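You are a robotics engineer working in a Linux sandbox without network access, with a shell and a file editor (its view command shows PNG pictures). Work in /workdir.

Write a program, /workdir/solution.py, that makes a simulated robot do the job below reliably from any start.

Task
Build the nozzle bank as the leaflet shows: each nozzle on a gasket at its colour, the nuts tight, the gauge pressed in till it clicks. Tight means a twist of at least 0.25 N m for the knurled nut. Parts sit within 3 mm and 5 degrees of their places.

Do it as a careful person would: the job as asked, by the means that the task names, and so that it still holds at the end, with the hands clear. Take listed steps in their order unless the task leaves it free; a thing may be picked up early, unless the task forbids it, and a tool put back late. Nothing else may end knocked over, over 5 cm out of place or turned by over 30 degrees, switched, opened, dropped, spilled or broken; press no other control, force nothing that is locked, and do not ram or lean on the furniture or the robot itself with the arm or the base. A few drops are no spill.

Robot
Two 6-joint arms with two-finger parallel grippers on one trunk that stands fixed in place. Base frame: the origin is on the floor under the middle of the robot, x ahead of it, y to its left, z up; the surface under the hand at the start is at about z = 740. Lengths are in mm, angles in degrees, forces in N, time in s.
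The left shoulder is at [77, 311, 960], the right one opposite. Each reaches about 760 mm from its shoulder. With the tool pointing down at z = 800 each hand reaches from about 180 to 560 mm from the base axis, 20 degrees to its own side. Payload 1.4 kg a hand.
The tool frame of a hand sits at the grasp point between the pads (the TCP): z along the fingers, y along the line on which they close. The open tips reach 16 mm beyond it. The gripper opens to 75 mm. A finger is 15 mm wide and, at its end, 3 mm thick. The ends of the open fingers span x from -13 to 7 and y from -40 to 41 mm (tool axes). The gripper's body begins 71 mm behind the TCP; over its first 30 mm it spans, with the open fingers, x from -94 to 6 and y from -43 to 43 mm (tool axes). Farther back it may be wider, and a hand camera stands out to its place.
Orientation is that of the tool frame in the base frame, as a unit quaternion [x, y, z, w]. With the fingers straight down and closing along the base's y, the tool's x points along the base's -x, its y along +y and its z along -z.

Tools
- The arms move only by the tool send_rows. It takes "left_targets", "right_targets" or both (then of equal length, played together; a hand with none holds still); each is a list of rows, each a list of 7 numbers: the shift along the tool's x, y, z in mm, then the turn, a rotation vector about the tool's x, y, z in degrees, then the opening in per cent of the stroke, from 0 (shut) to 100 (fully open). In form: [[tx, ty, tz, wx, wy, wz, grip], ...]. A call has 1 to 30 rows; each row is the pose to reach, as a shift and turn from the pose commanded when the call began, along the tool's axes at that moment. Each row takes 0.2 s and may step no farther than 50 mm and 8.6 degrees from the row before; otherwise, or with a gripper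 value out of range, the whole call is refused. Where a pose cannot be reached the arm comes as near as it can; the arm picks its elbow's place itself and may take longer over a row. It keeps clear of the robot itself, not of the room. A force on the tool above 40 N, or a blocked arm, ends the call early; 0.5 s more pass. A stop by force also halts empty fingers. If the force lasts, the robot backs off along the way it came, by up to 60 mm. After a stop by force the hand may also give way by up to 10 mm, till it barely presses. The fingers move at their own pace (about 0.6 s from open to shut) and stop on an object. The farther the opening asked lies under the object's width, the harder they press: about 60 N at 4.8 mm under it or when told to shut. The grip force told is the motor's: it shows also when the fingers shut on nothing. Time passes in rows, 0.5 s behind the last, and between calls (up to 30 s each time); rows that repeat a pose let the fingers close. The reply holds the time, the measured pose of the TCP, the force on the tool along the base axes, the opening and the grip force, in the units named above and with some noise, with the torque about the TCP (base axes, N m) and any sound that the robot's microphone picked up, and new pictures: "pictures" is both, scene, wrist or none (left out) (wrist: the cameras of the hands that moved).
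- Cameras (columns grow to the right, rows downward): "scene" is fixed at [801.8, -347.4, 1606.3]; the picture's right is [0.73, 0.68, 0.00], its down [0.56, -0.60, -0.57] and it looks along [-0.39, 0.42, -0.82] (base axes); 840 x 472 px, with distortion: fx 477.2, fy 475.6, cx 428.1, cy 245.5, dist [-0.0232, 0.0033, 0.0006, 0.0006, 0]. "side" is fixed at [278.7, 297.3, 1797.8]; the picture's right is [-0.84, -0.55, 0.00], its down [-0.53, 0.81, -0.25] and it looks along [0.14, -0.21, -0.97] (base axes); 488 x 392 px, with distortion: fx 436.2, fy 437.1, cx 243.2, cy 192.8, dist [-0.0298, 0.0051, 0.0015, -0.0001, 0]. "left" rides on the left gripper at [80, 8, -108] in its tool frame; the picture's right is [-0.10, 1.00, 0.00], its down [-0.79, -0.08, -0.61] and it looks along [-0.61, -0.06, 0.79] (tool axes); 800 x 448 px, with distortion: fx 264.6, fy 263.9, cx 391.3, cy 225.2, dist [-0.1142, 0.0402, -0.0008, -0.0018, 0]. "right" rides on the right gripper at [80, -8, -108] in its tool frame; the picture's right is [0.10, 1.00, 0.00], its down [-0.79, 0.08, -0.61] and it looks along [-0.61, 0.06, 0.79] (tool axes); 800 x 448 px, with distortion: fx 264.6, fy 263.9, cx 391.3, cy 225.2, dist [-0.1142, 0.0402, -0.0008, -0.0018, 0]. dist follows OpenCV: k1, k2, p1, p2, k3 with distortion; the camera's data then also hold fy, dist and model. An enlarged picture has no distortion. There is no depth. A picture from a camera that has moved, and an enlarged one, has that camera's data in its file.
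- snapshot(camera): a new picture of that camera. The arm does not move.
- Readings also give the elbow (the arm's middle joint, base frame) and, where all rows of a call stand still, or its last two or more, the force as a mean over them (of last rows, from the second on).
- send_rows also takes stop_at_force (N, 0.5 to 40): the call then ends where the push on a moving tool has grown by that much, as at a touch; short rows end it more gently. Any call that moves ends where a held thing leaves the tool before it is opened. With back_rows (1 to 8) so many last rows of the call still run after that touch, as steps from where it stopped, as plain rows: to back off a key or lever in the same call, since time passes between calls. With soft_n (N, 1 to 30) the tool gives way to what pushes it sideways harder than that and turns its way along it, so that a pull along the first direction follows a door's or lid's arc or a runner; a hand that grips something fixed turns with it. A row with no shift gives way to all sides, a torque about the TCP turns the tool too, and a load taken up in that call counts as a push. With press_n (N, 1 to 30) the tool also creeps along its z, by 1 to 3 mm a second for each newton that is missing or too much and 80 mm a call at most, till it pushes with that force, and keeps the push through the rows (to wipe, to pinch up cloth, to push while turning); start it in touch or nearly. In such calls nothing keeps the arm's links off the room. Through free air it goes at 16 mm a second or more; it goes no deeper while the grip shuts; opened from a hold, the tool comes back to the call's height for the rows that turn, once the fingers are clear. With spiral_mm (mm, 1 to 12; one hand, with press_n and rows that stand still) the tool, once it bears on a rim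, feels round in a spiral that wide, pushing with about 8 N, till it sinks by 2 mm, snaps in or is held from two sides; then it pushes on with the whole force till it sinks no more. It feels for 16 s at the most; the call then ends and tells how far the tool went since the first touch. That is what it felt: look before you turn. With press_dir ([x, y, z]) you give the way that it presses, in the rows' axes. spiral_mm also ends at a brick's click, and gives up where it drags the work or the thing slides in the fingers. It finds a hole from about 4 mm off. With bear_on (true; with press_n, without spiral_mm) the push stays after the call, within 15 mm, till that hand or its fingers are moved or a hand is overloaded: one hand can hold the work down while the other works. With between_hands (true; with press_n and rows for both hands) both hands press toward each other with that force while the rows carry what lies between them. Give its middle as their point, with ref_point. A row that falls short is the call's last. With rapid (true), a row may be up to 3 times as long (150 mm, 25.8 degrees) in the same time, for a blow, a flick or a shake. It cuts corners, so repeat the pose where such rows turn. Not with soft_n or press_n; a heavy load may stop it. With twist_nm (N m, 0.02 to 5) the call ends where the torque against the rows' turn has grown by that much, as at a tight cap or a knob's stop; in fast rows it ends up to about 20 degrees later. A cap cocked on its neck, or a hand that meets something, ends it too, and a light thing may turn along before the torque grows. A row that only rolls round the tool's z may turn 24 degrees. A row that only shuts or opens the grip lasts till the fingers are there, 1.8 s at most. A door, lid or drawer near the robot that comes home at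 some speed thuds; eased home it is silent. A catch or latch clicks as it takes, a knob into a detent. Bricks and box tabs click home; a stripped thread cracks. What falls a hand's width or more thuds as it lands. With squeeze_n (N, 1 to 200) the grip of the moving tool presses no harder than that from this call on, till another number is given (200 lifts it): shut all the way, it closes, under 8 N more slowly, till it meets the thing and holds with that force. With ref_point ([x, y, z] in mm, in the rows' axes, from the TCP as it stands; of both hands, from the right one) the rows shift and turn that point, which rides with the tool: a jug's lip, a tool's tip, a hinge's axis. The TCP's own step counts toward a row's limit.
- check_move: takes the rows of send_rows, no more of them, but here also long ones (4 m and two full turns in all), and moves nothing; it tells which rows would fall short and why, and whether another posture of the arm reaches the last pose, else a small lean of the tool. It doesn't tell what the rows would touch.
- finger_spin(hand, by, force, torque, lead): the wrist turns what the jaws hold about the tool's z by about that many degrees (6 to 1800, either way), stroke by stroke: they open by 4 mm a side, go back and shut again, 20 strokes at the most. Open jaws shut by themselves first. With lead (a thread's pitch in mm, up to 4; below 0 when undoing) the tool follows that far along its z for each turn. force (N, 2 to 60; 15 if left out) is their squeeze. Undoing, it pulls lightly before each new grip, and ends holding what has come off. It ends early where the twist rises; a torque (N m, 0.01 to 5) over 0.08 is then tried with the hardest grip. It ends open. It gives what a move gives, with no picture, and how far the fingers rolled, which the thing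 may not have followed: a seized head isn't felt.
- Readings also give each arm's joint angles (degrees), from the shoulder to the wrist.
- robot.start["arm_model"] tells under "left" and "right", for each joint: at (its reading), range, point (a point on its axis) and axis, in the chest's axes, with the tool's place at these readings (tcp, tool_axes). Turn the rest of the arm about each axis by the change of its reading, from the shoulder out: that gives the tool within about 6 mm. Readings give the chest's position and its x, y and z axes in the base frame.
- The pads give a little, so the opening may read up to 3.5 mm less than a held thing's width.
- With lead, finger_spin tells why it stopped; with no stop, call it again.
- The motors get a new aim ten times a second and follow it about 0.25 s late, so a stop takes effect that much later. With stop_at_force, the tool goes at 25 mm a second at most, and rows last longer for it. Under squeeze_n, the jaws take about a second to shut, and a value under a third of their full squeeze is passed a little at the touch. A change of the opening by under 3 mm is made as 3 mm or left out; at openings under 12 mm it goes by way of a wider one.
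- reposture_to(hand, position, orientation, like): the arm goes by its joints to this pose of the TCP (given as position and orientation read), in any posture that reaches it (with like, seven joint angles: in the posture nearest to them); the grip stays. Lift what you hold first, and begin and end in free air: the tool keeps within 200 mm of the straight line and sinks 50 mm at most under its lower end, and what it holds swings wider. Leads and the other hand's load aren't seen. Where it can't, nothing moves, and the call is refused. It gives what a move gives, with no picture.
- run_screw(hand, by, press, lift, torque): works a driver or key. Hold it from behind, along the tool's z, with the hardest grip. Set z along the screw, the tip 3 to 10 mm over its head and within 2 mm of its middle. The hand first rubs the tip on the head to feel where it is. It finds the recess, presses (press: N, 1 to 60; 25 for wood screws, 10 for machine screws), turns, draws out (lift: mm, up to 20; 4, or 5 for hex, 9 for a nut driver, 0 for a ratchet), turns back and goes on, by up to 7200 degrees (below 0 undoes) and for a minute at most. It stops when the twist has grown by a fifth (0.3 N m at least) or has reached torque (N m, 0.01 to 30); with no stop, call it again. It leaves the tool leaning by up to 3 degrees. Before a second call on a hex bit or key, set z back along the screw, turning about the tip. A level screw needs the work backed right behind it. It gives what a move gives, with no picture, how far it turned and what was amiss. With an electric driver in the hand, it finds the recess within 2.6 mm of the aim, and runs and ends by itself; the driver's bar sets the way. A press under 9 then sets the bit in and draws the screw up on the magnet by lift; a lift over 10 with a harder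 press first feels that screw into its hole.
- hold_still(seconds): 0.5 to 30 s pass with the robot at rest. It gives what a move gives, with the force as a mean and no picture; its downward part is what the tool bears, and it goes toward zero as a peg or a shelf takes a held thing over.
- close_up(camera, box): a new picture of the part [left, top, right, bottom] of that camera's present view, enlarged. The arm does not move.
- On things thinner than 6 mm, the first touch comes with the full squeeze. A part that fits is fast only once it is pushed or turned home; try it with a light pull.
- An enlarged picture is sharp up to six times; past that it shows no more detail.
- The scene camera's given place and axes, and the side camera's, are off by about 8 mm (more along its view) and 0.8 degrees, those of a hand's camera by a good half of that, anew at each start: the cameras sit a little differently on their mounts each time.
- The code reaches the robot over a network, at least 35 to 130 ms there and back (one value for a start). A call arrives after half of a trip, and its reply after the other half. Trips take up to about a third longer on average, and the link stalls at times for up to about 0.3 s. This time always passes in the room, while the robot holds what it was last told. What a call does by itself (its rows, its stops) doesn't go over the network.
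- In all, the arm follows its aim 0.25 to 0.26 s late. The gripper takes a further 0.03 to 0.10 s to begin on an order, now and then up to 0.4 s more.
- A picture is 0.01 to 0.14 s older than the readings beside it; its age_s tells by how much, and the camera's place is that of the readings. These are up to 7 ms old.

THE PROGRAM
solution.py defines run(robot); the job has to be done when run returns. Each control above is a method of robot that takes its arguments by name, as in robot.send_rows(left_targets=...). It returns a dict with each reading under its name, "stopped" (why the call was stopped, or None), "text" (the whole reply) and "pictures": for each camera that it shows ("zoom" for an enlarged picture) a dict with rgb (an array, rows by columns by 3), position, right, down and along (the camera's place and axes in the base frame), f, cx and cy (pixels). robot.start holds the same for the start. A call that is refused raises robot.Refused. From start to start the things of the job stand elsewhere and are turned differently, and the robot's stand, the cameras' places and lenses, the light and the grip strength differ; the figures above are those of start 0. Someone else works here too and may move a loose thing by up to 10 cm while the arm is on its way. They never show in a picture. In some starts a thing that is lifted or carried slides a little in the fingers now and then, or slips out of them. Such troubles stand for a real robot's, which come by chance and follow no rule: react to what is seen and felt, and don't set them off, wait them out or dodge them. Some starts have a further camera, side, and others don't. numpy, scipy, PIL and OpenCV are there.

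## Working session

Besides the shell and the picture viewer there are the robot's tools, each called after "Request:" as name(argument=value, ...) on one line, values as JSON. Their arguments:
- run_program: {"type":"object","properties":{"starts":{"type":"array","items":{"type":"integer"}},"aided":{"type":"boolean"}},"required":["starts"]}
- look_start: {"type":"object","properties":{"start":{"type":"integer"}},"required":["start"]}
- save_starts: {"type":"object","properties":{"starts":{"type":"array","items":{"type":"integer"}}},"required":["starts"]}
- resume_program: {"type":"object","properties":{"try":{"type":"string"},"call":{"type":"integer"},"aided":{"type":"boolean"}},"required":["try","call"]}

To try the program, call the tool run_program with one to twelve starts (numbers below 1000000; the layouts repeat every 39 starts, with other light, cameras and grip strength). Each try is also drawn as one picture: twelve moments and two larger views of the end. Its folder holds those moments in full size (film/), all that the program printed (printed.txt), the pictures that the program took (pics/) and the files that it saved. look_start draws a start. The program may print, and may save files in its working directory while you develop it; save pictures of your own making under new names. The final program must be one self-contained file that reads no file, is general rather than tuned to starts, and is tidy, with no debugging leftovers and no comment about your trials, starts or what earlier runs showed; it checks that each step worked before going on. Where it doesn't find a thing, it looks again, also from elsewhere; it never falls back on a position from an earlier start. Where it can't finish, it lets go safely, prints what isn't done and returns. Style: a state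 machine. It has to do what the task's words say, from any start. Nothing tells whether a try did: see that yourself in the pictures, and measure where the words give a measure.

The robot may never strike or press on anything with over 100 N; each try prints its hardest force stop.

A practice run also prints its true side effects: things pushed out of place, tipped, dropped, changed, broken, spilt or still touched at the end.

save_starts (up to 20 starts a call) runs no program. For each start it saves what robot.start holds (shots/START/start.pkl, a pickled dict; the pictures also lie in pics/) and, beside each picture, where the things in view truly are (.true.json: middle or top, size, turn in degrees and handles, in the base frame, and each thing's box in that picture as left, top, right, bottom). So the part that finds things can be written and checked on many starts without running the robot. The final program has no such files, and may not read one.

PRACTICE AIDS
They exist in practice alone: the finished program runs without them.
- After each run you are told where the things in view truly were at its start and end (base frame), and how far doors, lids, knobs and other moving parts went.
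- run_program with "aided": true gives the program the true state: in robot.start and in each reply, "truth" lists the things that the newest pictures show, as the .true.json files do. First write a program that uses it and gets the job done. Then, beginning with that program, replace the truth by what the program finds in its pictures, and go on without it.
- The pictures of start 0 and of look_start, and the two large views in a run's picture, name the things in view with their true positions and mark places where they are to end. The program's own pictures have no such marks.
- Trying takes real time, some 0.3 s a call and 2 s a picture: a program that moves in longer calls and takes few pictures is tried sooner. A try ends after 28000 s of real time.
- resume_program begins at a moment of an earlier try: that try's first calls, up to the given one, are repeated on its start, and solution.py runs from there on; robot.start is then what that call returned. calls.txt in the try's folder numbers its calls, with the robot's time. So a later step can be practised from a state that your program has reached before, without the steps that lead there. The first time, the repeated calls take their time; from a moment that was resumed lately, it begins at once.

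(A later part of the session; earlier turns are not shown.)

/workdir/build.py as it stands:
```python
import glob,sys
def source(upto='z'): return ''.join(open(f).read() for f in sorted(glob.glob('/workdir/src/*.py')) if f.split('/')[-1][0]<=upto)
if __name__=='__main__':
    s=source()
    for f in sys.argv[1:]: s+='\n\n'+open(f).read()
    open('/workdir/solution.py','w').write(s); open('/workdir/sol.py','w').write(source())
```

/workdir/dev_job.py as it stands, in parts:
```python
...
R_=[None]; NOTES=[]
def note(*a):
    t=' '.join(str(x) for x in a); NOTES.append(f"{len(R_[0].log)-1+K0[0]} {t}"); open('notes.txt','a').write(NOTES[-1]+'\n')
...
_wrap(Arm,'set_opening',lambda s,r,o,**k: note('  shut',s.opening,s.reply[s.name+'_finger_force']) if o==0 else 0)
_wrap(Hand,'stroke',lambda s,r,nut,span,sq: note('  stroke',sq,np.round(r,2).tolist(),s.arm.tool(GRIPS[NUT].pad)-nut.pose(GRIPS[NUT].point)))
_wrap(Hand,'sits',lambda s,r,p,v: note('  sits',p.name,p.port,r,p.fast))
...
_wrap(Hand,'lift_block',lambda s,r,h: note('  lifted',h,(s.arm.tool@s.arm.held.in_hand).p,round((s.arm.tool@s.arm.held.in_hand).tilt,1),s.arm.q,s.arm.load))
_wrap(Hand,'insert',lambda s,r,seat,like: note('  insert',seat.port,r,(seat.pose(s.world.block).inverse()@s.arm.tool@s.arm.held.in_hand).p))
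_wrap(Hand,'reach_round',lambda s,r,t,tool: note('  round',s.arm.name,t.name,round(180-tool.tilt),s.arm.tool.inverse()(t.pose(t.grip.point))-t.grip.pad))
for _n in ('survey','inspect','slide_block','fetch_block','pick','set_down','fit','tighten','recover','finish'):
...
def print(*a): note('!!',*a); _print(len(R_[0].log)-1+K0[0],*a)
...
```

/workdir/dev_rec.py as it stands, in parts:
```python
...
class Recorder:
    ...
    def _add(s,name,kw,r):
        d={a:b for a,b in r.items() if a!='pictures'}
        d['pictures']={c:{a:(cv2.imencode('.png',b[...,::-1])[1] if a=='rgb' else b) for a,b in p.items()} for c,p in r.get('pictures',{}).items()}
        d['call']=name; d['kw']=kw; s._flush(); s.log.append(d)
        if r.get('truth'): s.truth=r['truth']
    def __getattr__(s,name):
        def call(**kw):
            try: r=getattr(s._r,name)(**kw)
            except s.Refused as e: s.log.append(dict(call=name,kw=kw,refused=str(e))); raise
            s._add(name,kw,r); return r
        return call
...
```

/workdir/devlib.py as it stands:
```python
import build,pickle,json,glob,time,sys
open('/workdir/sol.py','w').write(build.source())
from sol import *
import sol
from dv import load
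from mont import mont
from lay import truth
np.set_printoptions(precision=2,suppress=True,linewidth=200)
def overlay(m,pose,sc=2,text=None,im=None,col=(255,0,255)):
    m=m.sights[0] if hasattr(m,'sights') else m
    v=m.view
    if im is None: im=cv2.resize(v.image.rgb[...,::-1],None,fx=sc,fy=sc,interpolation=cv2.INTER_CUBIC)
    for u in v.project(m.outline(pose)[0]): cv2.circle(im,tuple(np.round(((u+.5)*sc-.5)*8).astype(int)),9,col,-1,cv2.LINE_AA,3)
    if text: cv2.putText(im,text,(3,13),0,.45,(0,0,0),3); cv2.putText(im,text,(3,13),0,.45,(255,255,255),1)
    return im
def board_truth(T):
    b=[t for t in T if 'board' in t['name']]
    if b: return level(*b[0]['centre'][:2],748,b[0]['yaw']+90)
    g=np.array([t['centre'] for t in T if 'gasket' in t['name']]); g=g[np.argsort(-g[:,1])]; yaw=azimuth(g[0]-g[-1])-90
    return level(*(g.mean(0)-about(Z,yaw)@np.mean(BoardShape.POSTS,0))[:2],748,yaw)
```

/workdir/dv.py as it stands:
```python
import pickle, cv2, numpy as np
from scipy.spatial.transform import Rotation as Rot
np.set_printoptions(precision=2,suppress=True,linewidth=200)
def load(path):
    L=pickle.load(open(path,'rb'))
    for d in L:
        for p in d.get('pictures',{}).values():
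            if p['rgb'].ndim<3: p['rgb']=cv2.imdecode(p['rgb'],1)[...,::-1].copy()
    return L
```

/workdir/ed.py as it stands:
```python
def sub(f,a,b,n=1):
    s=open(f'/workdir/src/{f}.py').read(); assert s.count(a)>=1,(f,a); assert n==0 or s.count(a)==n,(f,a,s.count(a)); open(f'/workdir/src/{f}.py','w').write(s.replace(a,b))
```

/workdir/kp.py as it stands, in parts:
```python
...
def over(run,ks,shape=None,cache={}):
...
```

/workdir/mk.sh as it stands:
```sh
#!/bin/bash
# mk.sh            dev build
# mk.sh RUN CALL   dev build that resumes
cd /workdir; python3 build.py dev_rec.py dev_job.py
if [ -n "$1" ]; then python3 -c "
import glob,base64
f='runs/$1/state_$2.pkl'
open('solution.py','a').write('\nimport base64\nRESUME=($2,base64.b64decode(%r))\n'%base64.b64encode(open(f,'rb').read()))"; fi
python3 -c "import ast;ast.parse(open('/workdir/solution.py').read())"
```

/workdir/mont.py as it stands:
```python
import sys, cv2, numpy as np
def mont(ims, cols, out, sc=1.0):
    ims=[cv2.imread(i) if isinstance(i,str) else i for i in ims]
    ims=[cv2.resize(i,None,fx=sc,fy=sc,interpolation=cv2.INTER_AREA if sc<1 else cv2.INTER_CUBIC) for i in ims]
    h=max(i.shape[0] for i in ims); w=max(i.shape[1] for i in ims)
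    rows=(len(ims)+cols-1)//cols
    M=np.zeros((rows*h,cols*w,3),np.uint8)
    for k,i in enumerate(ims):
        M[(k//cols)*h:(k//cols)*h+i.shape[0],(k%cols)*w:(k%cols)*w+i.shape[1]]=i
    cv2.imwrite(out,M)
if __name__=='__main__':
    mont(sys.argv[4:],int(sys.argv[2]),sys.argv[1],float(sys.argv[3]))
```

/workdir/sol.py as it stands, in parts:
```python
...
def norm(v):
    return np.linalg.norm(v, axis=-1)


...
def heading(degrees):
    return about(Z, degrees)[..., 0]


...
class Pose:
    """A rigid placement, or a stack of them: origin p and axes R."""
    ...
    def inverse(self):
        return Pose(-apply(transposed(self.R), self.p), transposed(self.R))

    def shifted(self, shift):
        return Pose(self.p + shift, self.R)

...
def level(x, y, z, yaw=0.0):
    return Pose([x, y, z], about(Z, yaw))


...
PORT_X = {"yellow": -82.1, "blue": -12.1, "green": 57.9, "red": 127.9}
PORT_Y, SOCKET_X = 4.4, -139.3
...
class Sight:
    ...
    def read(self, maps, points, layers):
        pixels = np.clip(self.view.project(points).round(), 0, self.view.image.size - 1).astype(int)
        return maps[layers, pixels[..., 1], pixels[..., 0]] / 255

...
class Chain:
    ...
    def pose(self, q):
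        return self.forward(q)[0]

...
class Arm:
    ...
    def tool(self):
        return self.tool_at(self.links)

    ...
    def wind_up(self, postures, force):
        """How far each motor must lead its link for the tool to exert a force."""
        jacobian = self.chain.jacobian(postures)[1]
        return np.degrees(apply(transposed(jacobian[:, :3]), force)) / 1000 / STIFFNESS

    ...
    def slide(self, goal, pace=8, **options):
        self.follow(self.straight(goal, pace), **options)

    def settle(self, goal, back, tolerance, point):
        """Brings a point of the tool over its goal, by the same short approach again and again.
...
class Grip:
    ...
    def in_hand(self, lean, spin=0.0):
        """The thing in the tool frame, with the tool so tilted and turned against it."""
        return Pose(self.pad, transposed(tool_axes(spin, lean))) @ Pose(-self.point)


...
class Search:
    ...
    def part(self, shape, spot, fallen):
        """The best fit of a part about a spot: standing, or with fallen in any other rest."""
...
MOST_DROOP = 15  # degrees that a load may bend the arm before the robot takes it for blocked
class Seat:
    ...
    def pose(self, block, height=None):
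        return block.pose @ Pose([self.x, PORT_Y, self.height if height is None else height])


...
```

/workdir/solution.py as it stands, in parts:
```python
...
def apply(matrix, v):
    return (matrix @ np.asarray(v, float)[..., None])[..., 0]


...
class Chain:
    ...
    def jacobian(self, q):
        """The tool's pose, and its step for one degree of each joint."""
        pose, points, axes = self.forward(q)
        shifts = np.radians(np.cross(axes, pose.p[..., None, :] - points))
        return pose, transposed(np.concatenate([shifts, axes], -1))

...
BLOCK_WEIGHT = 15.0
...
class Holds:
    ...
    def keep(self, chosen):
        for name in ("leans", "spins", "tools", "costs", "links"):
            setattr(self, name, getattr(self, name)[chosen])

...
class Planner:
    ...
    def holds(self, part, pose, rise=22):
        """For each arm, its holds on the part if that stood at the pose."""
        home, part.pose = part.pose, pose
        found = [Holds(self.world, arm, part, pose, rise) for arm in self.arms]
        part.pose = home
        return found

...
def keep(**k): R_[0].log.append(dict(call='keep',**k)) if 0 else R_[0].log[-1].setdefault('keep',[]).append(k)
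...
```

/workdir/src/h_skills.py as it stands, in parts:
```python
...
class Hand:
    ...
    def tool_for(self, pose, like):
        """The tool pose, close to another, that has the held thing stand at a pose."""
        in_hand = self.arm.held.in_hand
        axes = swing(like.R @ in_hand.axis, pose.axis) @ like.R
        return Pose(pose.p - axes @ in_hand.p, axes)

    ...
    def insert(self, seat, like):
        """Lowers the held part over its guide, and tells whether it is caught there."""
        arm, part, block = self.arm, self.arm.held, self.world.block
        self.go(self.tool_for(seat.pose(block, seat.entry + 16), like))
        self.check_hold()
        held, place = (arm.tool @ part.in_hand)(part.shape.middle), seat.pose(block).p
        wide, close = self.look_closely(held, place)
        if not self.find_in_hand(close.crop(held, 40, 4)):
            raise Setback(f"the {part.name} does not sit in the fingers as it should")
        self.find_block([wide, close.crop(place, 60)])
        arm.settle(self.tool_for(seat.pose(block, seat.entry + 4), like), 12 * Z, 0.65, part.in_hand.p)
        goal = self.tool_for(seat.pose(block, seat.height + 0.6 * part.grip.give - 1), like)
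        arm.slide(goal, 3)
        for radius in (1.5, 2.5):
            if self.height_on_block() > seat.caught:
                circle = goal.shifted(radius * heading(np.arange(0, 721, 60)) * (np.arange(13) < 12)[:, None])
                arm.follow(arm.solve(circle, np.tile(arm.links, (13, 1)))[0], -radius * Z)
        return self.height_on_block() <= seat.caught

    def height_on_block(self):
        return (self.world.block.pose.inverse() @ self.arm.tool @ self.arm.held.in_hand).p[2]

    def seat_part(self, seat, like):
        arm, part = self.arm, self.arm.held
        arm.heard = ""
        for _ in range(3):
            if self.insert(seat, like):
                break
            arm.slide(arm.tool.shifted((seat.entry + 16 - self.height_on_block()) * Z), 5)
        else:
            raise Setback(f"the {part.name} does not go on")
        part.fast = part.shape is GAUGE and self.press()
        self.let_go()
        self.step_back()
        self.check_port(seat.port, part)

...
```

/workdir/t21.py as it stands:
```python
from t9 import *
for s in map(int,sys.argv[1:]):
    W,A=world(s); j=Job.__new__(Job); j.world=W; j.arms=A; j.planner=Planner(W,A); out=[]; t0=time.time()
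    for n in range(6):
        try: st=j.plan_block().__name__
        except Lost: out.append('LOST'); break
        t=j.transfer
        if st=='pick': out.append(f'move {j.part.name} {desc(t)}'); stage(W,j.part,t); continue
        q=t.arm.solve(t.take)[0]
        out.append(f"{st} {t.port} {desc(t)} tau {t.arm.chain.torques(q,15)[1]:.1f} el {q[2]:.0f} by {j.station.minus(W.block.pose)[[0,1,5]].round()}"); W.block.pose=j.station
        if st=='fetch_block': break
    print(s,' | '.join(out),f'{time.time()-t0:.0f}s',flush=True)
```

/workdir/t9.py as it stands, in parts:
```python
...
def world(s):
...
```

View /workdir/v/a.png

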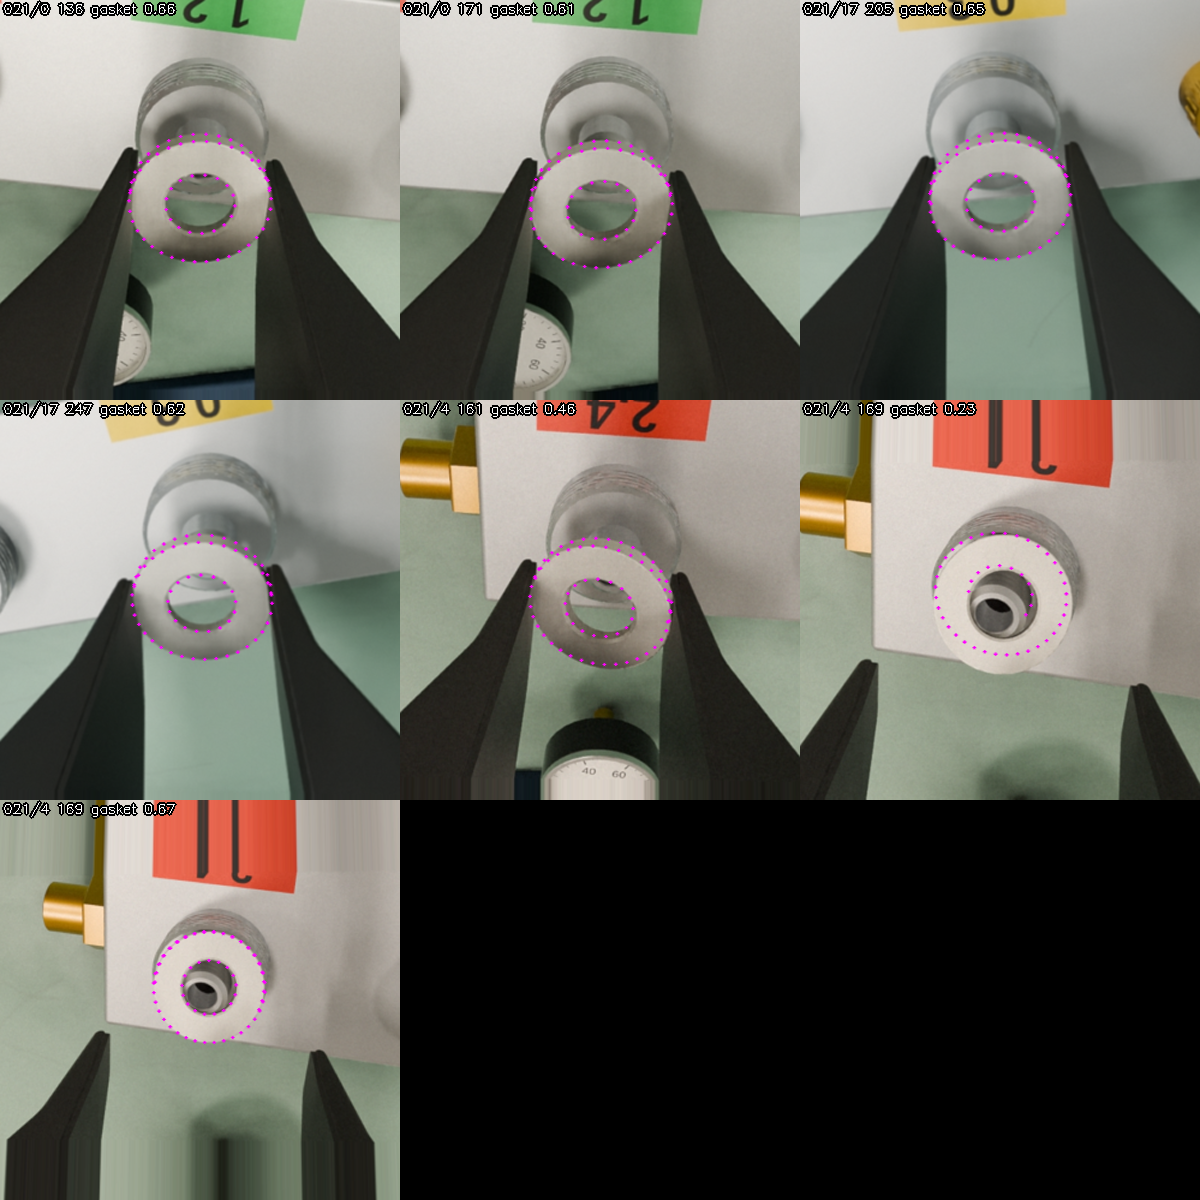

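```bash
cd /workdir && cat > t38.py <<'E'
from devlib import *
np.set_printoptions(precision=1)
for d in sorted(glob.glob(sys.argv[1]+'/notes.txt')):
    N=open(d).read().split('\n'); L=None; cur=None
    for l in N:
        w=l.split()
        if len(w)>2 and w[1]=='FIT': cur=w[2]
        if len(w)>2 and w[1]=='round': arm=w[2]
        if cur=='gasket' and len(w)>2 and w[1]=='insert':
            L=L or pickle.load(open(d[:-9]+'log.pkl','rb')); k=int(w[0]); r=L[k]; T=r.get('truth')
            B=[t for t in T if 'block' in t['name']]; p=np.array(r[arm+'_position']); G=[t for t in T if 'gasket' in t['name']]
            if not B or not G: continue
            g=min(G,key=lambda t:norm(np.array(t['centre'])-p)); B=B[0]; bp=level(*B['centre'][:2],740,B['yaw'])
            loc=bp.inverse()(g['centre'])+[10.5-PORT_X[w[2]],-PORT_Y,0]
            print(d[5:16],k,w[2],w[3],' '.join(w[4:]),'true',loc,'tilt',g.get('tilt'),'w',r[arm+'_grip_width'],'f',r[arm+'_finger_force'],'F',r[arm+'_force'],'tooltilt %.0f'%(180-Pose(R=Rotation.from_quat(r[arm+'_orientation']).as_matrix()).tilt))
E
python3 t38.py 'runs/021_*'
```

```text
021_start0/ 87 yellow True [0.2 0.6 3.7] true [-1.6 -0.8 57. ] tilt 1 w 28.1 f 18.4 F [0.6, 1.0, 3.6] tooltilt 2
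021_start0/ 104 blue True [0.7 1.2 6.3] true [-1.9  0.6 60. ] tilt 2 w 28.1 f 18.2 F [2.2, -1.6, 5.0] tooltilt 5
021_start0/ 132 green False [-0. -0.2 7.6] true [-2.1 -2.1 61. ] tilt 3 w 27.6 f 18.0 F [-3.0, -3.0, 7.1] tooltilt 2
021_start0/ 140 green False [ 0.4 -0.1 8.3] true [-0.2 -1.5 61. ] tilt 0 w 27.6 f 18.1 F [-3.3, -4.2, 7.8] tooltilt 5
021_start0/ 150 green False [-0.5 0.6 8.3] true [-1.4 -0.8 61. ] tilt 0 w 27.6 f 17.8 F [-2.7, -3.0, 7.1] tooltilt 5
021_start0/ 173 green True [-0.8 1. 4.8] true [-1.7  0.1 58. ] tilt 0 w 27.6 f 17.5 F [0.1, -1.3, 5.9] tooltilt 4
021_start0/ 191 red True [0.1 0.3 0.9] true [-1.5 -0.3 54. ] tilt 0 w 28.1 f 18.0 F [1.3, -0.7, 2.0] tooltilt 3
021_start1/ 71 yellow True [0.5 0.5 4.2] true [-1.4 -1.4 58. ] tilt 1 w 28.2 f 19.9 F [0.3, -0.1, 4.5] tooltilt 5
021_start1/ 93 blue True [0.2 0.6 6. ] true [-1.4 -1.4 60. ] tilt 1 w 28.2 f 19.2 F [1.4, -0.5, 4.8] tooltilt 7
021_start1/ 114 green True [-0.6 0.8 4.1] true [-1.4 -0.4 58. ] tilt 13 w 28.2 f 18.9 F [-3.2, -3.4, 1.6] tooltilt 1
021_start1/ 130 red True [-0.5 0.1 4.4] true [-1.4 -1.4 58. ] tilt 1 w 28.2 f 18.2 F [1.2, 0.7, 4.9] tooltilt 2
021_start13 69 yellow True [-0.1 0.5 3.3] true [-1.5 -1.  57. ] tilt 1 w 28.0 f 20.6 F [0.1, 1.1, 5.0] tooltilt 4
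021_start13 86 blue True [-0.5 -1.4 6.4] true [-1.4 -2.8 61. ] tilt 9 w 28.0 f 20.6 F [-1.2, 0.3, 4.1] tooltilt 5
021_start13 102 green True [-0.1 -0.2 3. ] true [-1.5 -0.6 57. ] tilt 1 w 28.0 f 20.8 F [0.3, 0.0, 3.6] tooltilt 1
021_start13 122 red True [0.8 0.6 6.4] true [-0.5  0.6 60. ] tilt 1 w 28.0 f 21.0 F [1.7, -2.2, 4.8] tooltilt 10
021_start17 201 yellow False [-0.2 -0.2 9.7] true [-1.4 -1.4 62. ] tilt 1 w 28.2 f 20.2 F [2.8, -3.0, 7.5] tooltilt 7
021_start17 211 yellow False [ 1.1 -0.5 9.1] true [-0.4 -2.4 62. ] tilt 1 w 28.2 f 20.0 F [3.3, -4.0, 5.4] tooltilt 8
021_start17 223 yellow False [1.3 0.1 8.9] true [-1.4 -2.4 62. ] tilt 0 w 28.2 f 19.9 F [2.3, -3.3, 5.5] tooltilt 8
021_start17 251 yellow True [ 0.7 -0.2 1.9] true [-1.4 -0.4 54. ] tilt 1 w 27.9 f 19.9 F [1.4, -0.6, 2.5] tooltilt 1
021_start17 271 blue False [0.9 0.8 6.9] true [-1.4  0.6 60. ] tilt 1 w 27.9 f 19.7 F [2.7, -3.4, 5.2] tooltilt 5
021_start17 280 blue True [1. 0.5 6.4] true [-1.4 -1.4 61. ] tilt 0 w 27.9 f 19.6 F [-3.8, 4.0, 3.8] tooltilt 5
021_start17 309 green False [-0.5 1. 9.1] true [-1.4  0.6 62. ] tilt 2 w 27.3 f 19.1 F [-4.7, -6.1, 6.0] tooltilt 11
021_start17 318 green False [-0.6 0.1 9.6] true [-1.4 -1.4 63. ] tilt 0 w 27.3 f 18.8 F [-3.4, -4.6, 5.1] tooltilt 12
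021_start17 327 green False [-0.6 -0.3 10.2] true [-0.4 -1.4 63. ] tilt 1 w 27.3 f 19.7 F [-2.4, -4.4, 7.2] tooltilt 12
021_start17 352 green True [-0.4 0.5 2.9] true [-1.4 -0.4 57. ] tilt 2 w 28.2 f 19.6 F [1.2, 0.5, 4.7] tooltilt 7
021_start17 371 red True [-0.2 0.1 1.7] true [-0.4  0.6 55. ] tilt 0 w 27.9 f 19.8 F [-1.7, -1.6, 2.5] tooltilt 5
021_start2/ 90 red True [ 0.5 -0.4 0.4] true [-0.4  1.1 54. ] tilt 1 w 28.0 f 20.9 F [-0.4, 0.9, 4.5] tooltilt 3
021_start2/ 106 green True [-0.3 -0.2 3.8] true [-0.7 -0.4 57. ] tilt 0 w 28.2 f 21.2 F [0.3, -0.1, 2.9] tooltilt 3
021_start2/ 125 blue True [0. 1. 5.2] true [-1.3 -0.9 59. ] tilt 0 w 28.2 f 21.3 F [-2.2, -3.2, 3.2] tooltilt 5
021_start2/ 145 yellow False [-0. -0.1 6.7] true [-0.9 -1.1 60. ] tilt 0 w 28.2 f 21.4 F [-2.3, -4.7, 6.0] tooltilt 3
021_start2/ 155 yellow True [0.4 0. 6.4] true [-0.3  0.2 60. ] tilt 0 w 28.2 f 21.7 F [-2.9, -4.3, 6.0] tooltilt 3
021_start20 196 red True [-0.3 0. 6.2] true [-0.5  1.6 61. ] tilt 2 w 28.1 f 17.8 F [1.5, 1.0, 6.2] tooltilt 4
021_start20 218 green True [-0.5 0.2 5.6] true [-1.5  0.4 59. ] tilt 0 w 27.8 f 17.8 F [0.9, -0.2, 6.3] tooltilt 3
021_start20 244 blue True [-0.6 -1.3 4.1] true [-1.5 -0.8 57. ] tilt 0 w 27.4 f 17.7 F [4.5, -4.2, 3.4] tooltilt 7
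021_start20 269 yellow True [ 0. -0.3 3.5] true [-0.5 -0.  56. ] tilt 1 w 27.6 f 17.2 F [2.1, 1.6, 5.7] tooltilt 3
021_start4/ 102 yellow True [0.7 0.9 3.9] true [-0.4 -1.7 58. ] tilt 0 w 28.0 f 21.4 F [3.4, -2.7, 3.3] tooltilt 6
021_start4/ 124 blue True [-0.1 0.2 5.2] true [-1.  -1.2 58. ] tilt 0 w 27.5 f 20.4 F [-0.1, 0.7, 5.1] tooltilt 2
021_start4/ 148 green True [-0.2 0. 4.1] true [-0.5 -0.7 58. ] tilt 1 w 27.8 f 20.3 F [1.6, -0.5, 3.9] tooltilt 6
021_start4/ 165 red True [-0.2 0. 6.3] true [-1.8 -2.3 63. ] tilt 6 w 28.0 f 21.9 F [2.8, 1.5, 6.6] tooltilt 8
021_start4/ 185 red True [-0.3 0.3 2.7] true [-0.1 -0.1 55. ] tilt 0 w 27.5 f 20.0 F [0.8, -1.1, 4.1] tooltilt 10
```

```bash
cd /workdir && python3 - <<'E'
import glob,collections
C=collections.defaultdict(collections.Counter)
for d in sorted(glob.glob('runs/02[01]*/notes.txt')):
    for l in open(d):
        w=l.split()
        if len(w)<2: continue
        if w[1]=='FIT': cur=w[-1]
        if w[1]=='settle': k=int(w[0])
        if w[1]=='insert': C[cur][(int(w[0])-k,w[3])]+=1
for k,v in C.items(): print(k,sorted(v.items()))
E
git status 2>/dev/null | head -3; diff -rq src src_bak4
```

```text
gasket [((1, 'True'), 29), ((2, 'True'), 3), ((3, 'False'), 28), ((3, 'True'), 5)]
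nozzle [((1, 'True'), 33), ((2, 'True'), 3)]
nut [((1, 'True'), 35), ((2, 'True'), 1)]
gauge [((1, 'True'), 5)]
Files src/d_arm.py and src_bak4/d_arm.py differ
Files src/e_world.py and src_bak4/e_world.py differ
Files src/f_search.py and src_bak4/f_search.py differ
Files src/g_plan.py and src_bak4/g_plan.py differ
Files src/h_skills.py and src_bak4/h_skills.py differ
Files src/i_job.py and src_bak4/i_job.py differ
```

```bash
cd /workdir && python3 - <<'E'
from ed import sub
s=open('src/h_skills.py').read(); a=s.index('        arm.settle(self.tool_for(seat.pose(block, seat.entry + 4)'); b=s.index('    def height_on_block')
s=s[:a]+'''        over, home = (self.tool_for(seat.pose(block, height), like)
                      for height in (seat.entry + 4, seat.height + 0.6 * part.grip.give - 1))
        for offset in (0, *1.2 * heading([0, 180, 60, 240, 120, 300])):
            arm.settle(over.shifted(offset), 12 * Z, 0.65, part.in_hand.p)
            arm.slide(home.shifted(offset), 3)
            if self.height_on_block() <= seat.caught:
                return True
        arm.slide(over.shifted(12 * Z), 5)
        return False

'''+s[b:]
open('src/h_skills.py','w').write(s)
sub('h_skills','''        """Lowers the held part over its guide, and tells whether it is caught there."""''','''        """Lowers the held part over its guide, if need be at spots all round; tells whether it is caught."""''')
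sub('h_skills','''        for _ in range(3):
            if self.insert(seat, like):
                break
            arm.slide(arm.tool.shifted((seat.entry + 16 - self.height_on_block()) * Z), 5)
        else:
            raise Setback''','''        if not any(self.insert(seat, like) for _ in range(2)):
            raise Setback''')
s=open('dev_job.py').read()
s=s.replace("lambda s,r,nut,span,sq: note('  stroke',sq,np.round(r,2).tolist(),","lambda s,r,nut,ends,sq,lim: note('  stroke',sq,round(r[0],1),r[1],R_[0].peak,")
s=s.replace("(seat.pose(s.world.block).inverse()@s.arm.tool@s.arm.held.in_hand).p))","(seat.pose(s.world.block).inverse()@s.arm.tool@s.arm.held.in_hand).p))\n_wrap(Hand,'height_on_block',lambda s,r: note('  height',round(r,1)))")
open('dev_job.py','w').write(s)
s=open('dev_rec.py').read()
s=s.replace("s._add(name,kw,r); return r","s._add(name,kw,r); s.ms=(getattr(s,'ms',[]) if 'ms' in vars(s) else [])[-6:]+[max((r.get(a+'_moment',[0]*3)[2] for a in ('left','right')),key=abs)]; s.peak=s.ms[:-2]; return r")
open('dev_rec.py','w').write(s)
E
sed -n 1,200p t9.py | head -40; timeout 550 python3 t21.py 0 1 2 3 4 5 6 7 8 9 10 11 12 13 14 > v/p1.txt 2>&1 & timeout 550 python3 t21.py 15 16 17 18 19 20 21 22 23 24 25 26 27 28 > v/p2.txt 2>&1; wait; cat /workdir/v/p1.txt /workdir/v/p2.txt | cut -c1-330
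```

```text
from devlib import *
class R: pass
def world(s):
    T=truth(s); r=R(); r.start=pickle.load(open(f'shots/{s}/start.pkl','rb')); W=World(board_truth(T)); A=[Arm(r,h) for h in ('left','right')]
    rng=np.random.default_rng(s)
    for t in T:
        n=t['name']; c=np.array(t['centre'],float)
        if 'block' in n: W.block.pose=level(*c[:2],748,t['yaw'])@Pose([-11,0,0]); continue
        p=[p for p in W.parts if p.name in n and p.pose is None and 'board' not in n]
        if not p: continue
        p=p[0]; h=19 if p.shape is GAUGE else p.shape.middle[2]
        if t['tilt']>45: p.pose=W.rest(p.shape,c,97,rng.uniform(0,360))
        elif t['tilt']>2: p.pose=W.perches(p.shape,c)[-4]
        else: p.pose=Pose(c-h*Z)
    return W,A
def desc(t): return f"{t.arm.name[0]}{180-t.take.tilt:.0f}>{180-t.put.tilt:.0f}:{t.cost:.1f}"
def stage(W,p,t):
    pose=t.put@t.take.inverse()@p.pose; tilt=min(p.shape.rests,key=lambda r:abs(r-pose.tilt)); p.pose=W.rest(p.shape,pose(p.shape.middle),tilt,azimuth(pose.axis))
if __name__=='__main__':
  for s in map(int,sys.argv[1:]):
    W,A=world(s); P=Planner(W,A); t0=time.time(); out=[]
    for st,bl in P.stations():
        t=P.block_transfer(st)
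        if t: break
    if not t: out.append('NO BLOCK'); st,bl=P.stations()[0]
    out.append(f"st {st.p[:2]} {st.yaw:.0f} h{P.carry_height(st)-740:.0f} {desc(t) if t else ''} blockers {[p.name for p in bl]}")
    for p in bl:
        t=P.next_transfer(p,None,[Thing('x',BLOCK,st)]); out.append(desc(t) if t else 'NOMOVE')
        if t: stage(W,p,t)
    W.block.pose=st
    for group in (W.gaskets,W.nozzles,W.nuts,[W.gauge]):
        out.append('|')
        ports=sorted(PORT_X,key=lambda c:-st([PORT_X[c],0,0])[1]) if len(group)>1 else ['socket']
        for port in ports:
            seat=Seat(port,group[0].shape); c=[p for p in group if not p.port and p.pose is not None and (group is not W.nozzles or port in p.name)]
            if not c: out.append('absent'); continue
            p=max(c,key=lambda p:p.middle[1]) ; o=[]
            for k in range(4):
                t=P.next_transfer(p,seat); o.append(desc(t) if t else f'FAIL{p.middle}')
                if not t or t.seat: break
0 slide_block blue l24>24:1.2 tau 21.7 el 45 by [-20. 100.   0.] | fetch_block blue l28>28:1.5 tau 19.0 el 81 by [-242. -159.  -10.] 8s
1 fetch_block blue l20>20:2.1 tau 19.2 el 72 by [-234. -169.   -2.] 1s
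2 move nut r0>0:0.0 | slide_block blue r28>28:1.3 tau 21.7 el 48 by [-80. -40.   0.] | fetch_block blue r16>16:1.2 tau 19.0 el 68 by [-224.  182.  -10.] 12s
3 slide_block blue r24>24:1.2 tau 21.3 el 49 by [-90.  80.   0.] | fetch_block blue l12>12:1.7 tau 19.5 el 59 by [-170.   59.    0.] 9s
4 slide_block blue l40>40:1.9 tau 23.0 el 47 by [-90.   0.  -3.] | move yellow nozzle l0>0:0.0 | slide_block blue l20>20:1.1 tau 21.2 el 44 by [  0. 140.  -2.] | fetch_block blue l28>28:1.1 tau 18.9 el 82 by [-230. -215.  -10.] 18s
5 slide_block blue l24>24:1.2 tau 21.2 el 50 by [-30.  40.   0.] | fetch_block blue l24>24:2.5 tau 19.1 el 77 by [-216. -104.    0.] 10s
6 fetch_block blue l24>24:3.0 tau 19.0 el 76 by [-282. -157.   24.] 1s
7 slide_block blue l28>28:1.3 tau 21.5 el 49 by [-20. -20.   0.] | move nut r0>0:0.0 | slide_block blue r20>20:1.0 tau 21.1 el 46 by [  0. -80.   0.] | fetch_block blue r16>16:3.0 tau 19.8 el 58 by [-232.  124.  -16.] 32s
8 slide_block blue l24>24:1.2 tau 21.2 el 52 by [-60.   0.   0.] | fetch_block blue l24>24:2.7 tau 19.2 el 69 by [-240.  -62.   11.] 7s
9 slide_block blue l28>28:1.4 tau 21.9 el 47 by [-30.  20.   0.] | move yellow nozzle l0>0:0.0 | slide_block blue l20>20:1.0 tau 21.1 el 46 by [  0. 120.   0.] | fetch_block blue l24>24:3.0 tau 19.4 el 73 by [-263. -197.    0.] 24s
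10 slide_block blue l28>28:1.3 tau 21.6 el 50 by [-70.  40.   0.] | fetch_block blue l12>12:1.6 tau 19.5 el 59 by [-193.   20.    3.] 9s
11 slide_block blue l40>40:1.9 tau 22.9 el 48 by [-90. -20.  -5.] | move yellow nozzle l0>0:0.0 | slide_block blue l24>24:1.2 tau 21.0 el 53 by [-10. 100.  -2.] | fetch_block blue l28>28:1.2 tau 19.0 el 81 by [-171. -170.   -2.] 17s
12 slide_block blue l24>24:1.2 tau 21.6 el 45 by [-60.  40.   0.] | fetch_block blue l24>24:2.5 tau 19.0 el 73 by [-235. -101.   16.] 8s
13 fetch_block blue l8>8:0.3 tau 18.9 el 62 by [-193.   33.    0.] 1s
14 slide_block blue l28>28:1.3 tau 21.8 el 47 by [-50.  40. -14.] | fetch_block blue l24>24:3.6 tau 19.7 el 69 by [-275. -249.   -0.] 5s
15 slide_block blue l32>32:1.5 tau 22.1 el 46 by [-50. 100.  -9.] | fetch_block blue l28>28:5.0 tau 19.8 el 68 by [-282. -143.   -1.] 4s
16 fetch_block blue l32>32:3.6 tau 19.2 el 79 by [-235.  -47.   -2.] 1s
17 slide_block blue l44>44:2.3 tau 23.4 el 46 by [-80.  60.   0.] | move yellow nozzle l0>0:0.0 | slide_block blue l24>24:1.2 tau 21.1 el 52 by [ 0. 60.  0.] | fetch_block blue l28>28:4.8 tau 20.0 el 69 by [-271. -148.   -2.] 17s
18 slide_block blue l20>20:1.0 tau 21.3 el 45 by [-20.   0.   0.] | fetch_block blue l28>28:4.6 tau 19.9 el 69 by [-273. -158.    0.] 7s
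19 fetch_block blue l20>20:2.0 tau 19.1 el 73 by [-229. -120.   -1.] 1s
20 move yellow nozzle l0>0:0.0 | slide_block green l44>44:3.6 tau 23.9 el 36 by [-120.  120.    2.] | fetch_block blue l28>28:4.5 tau 19.8 el 71 by [-259. -132.   -0.] 4s
21 fetch_block blue l8>8:2.3 tau 19.8 el 51 by [-217.  -16.   -8.] 1s
22 slide_block blue l32>32:1.5 tau 22.1 el 49 by [-50.  60.   0.] | fetch_block blue l28>28:2.8 tau 19.6 el 76 by [-236.  -42.   -7.] 5s
23 slide_block blue l24>24:1.2 tau 21.7 el 45 by [-50.  40.  18.] | fetch_block blue l28>28:1.2 tau 19.0 el 82 by [-229. -153.  -24.] 6s
24 fetch_block blue l8>8:1.8 tau 19.6 el 54 by [-249. -175.   -5.] 1s
25 move green nozzle l0>0:0.0 | fetch_block blue l28>28:4.8 tau 19.9 el 70 by [-281. -145.   -9.] 2s
26 slide_block blue l28>28:1.4 tau 21.9 el 44 by [-30.  60.   0.] | fetch_block blue l28>28:4.4 tau 19.8 el 72 by [-259. -112.   -1.] 7s
27 slide_block blue l28>28:1.3 tau 21.8 el 49 by [-50. -60.  15.] | fetch_block blue r8>8:1.6 tau 19.5 el 55 by [-222.   33.    7.] 11s
28 slide_block blue l28>28:1.4 tau 21.9 el 47 by [-30.  20.   0.] | move yellow nozzle l0>0:0.0 | slide_block blue l20>20:1.0 tau 21.1 el 46 by [ 0. 60.  0.] | fetch_block blue l36>36:4.1 tau 19.3 el 79 by [-263. -151.    0.] 23s
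```

```bash
cd /workdir && python3 - <<'E'
from ed import sub
sub('g_plan','''            droop = abs(arm.wind_up(holds.links, BLOCK_WEIGHT * Z)[:, 1:4].sum(1))
            holds.keep((spare > 0) & (droop < MOST_DROOP))''','''            holds.keep((spare > 0) & (arm.droop(holds.links, BLOCK_WEIGHT) < MOST_DROOP))''')
sub('d_arm','''    def aims_for(self, path, push):''','''    def droop(self, postures, load):
        """The angle by which a load turns the tool away from where the motors are told to have it."""
        return norm(apply(self.chain.jacobian(postures)[1][:, 3:], self.wind_up(postures, load * Z)))

    def aims_for(self, path, push):''')
E
(timeout 250 python3 t21.py 16 28 15 17 18 > v/p1.txt 2>&1 & timeout 250 python3 t21.py 20 25 26 11 4 > v/p2.txt 2>&1; wait); cat v/p1.txt v/p2.txt | sed 's/.*|//' ; ./mk.sh; python3 -m pyflakes solution.py 2>/dev/null | head; pkill -f mon.sh; cat mon.sh; rm -f v/mon.txt; (nohup ./mon.sh >/dev/null 2>&1 &); df -h /workdir | tail -1; du -sh runs
```

```text
16 fetch_block blue l32>32:3.6 tau 19.2 el 79 by [-235.  -47.   -2.] 1s
 fetch_block blue l24>24:4.1 tau 19.9 el 68 by [-263. -151.    0.] 23s
 fetch_block blue l28>28:5.0 tau 19.8 el 68 by [-282. -143.   -1.] 5s
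 fetch_block blue l28>28:4.8 tau 20.0 el 69 by [-271. -148.   -2.] 17s
 fetch_block blue l28>28:4.6 tau 19.9 el 69 by [-273. -158.    0.] 7s
 fetch_block blue l28>28:4.5 tau 19.8 el 71 by [-259. -132.   -0.] 4s
 fetch_block blue l28>28:4.8 tau 19.9 el 70 by [-281. -145.   -9.] 2s
 fetch_block blue l28>28:4.4 tau 19.8 el 72 by [-259. -112.   -1.] 7s
 fetch_block blue l28>28:1.2 tau 19.0 el 81 by [-171. -170.   -2.] 18s
 fetch_block blue l28>28:1.1 tau 18.9 el 82 by [-230. -215.  -10.] 18s
#!/bin/bash
while true; do echo "$(date +%T) $(free -m | awk 'NR==2{print $3}') $(ps -eo rss --sort=-rss | sed -n 2,5p | awk '{printf "%d ", $1/1024}')"; sleep 20; done > /workdir/v/mon.txt
/dev/vda        252G  5.2G   76G   7% /
3.4G	runs
```

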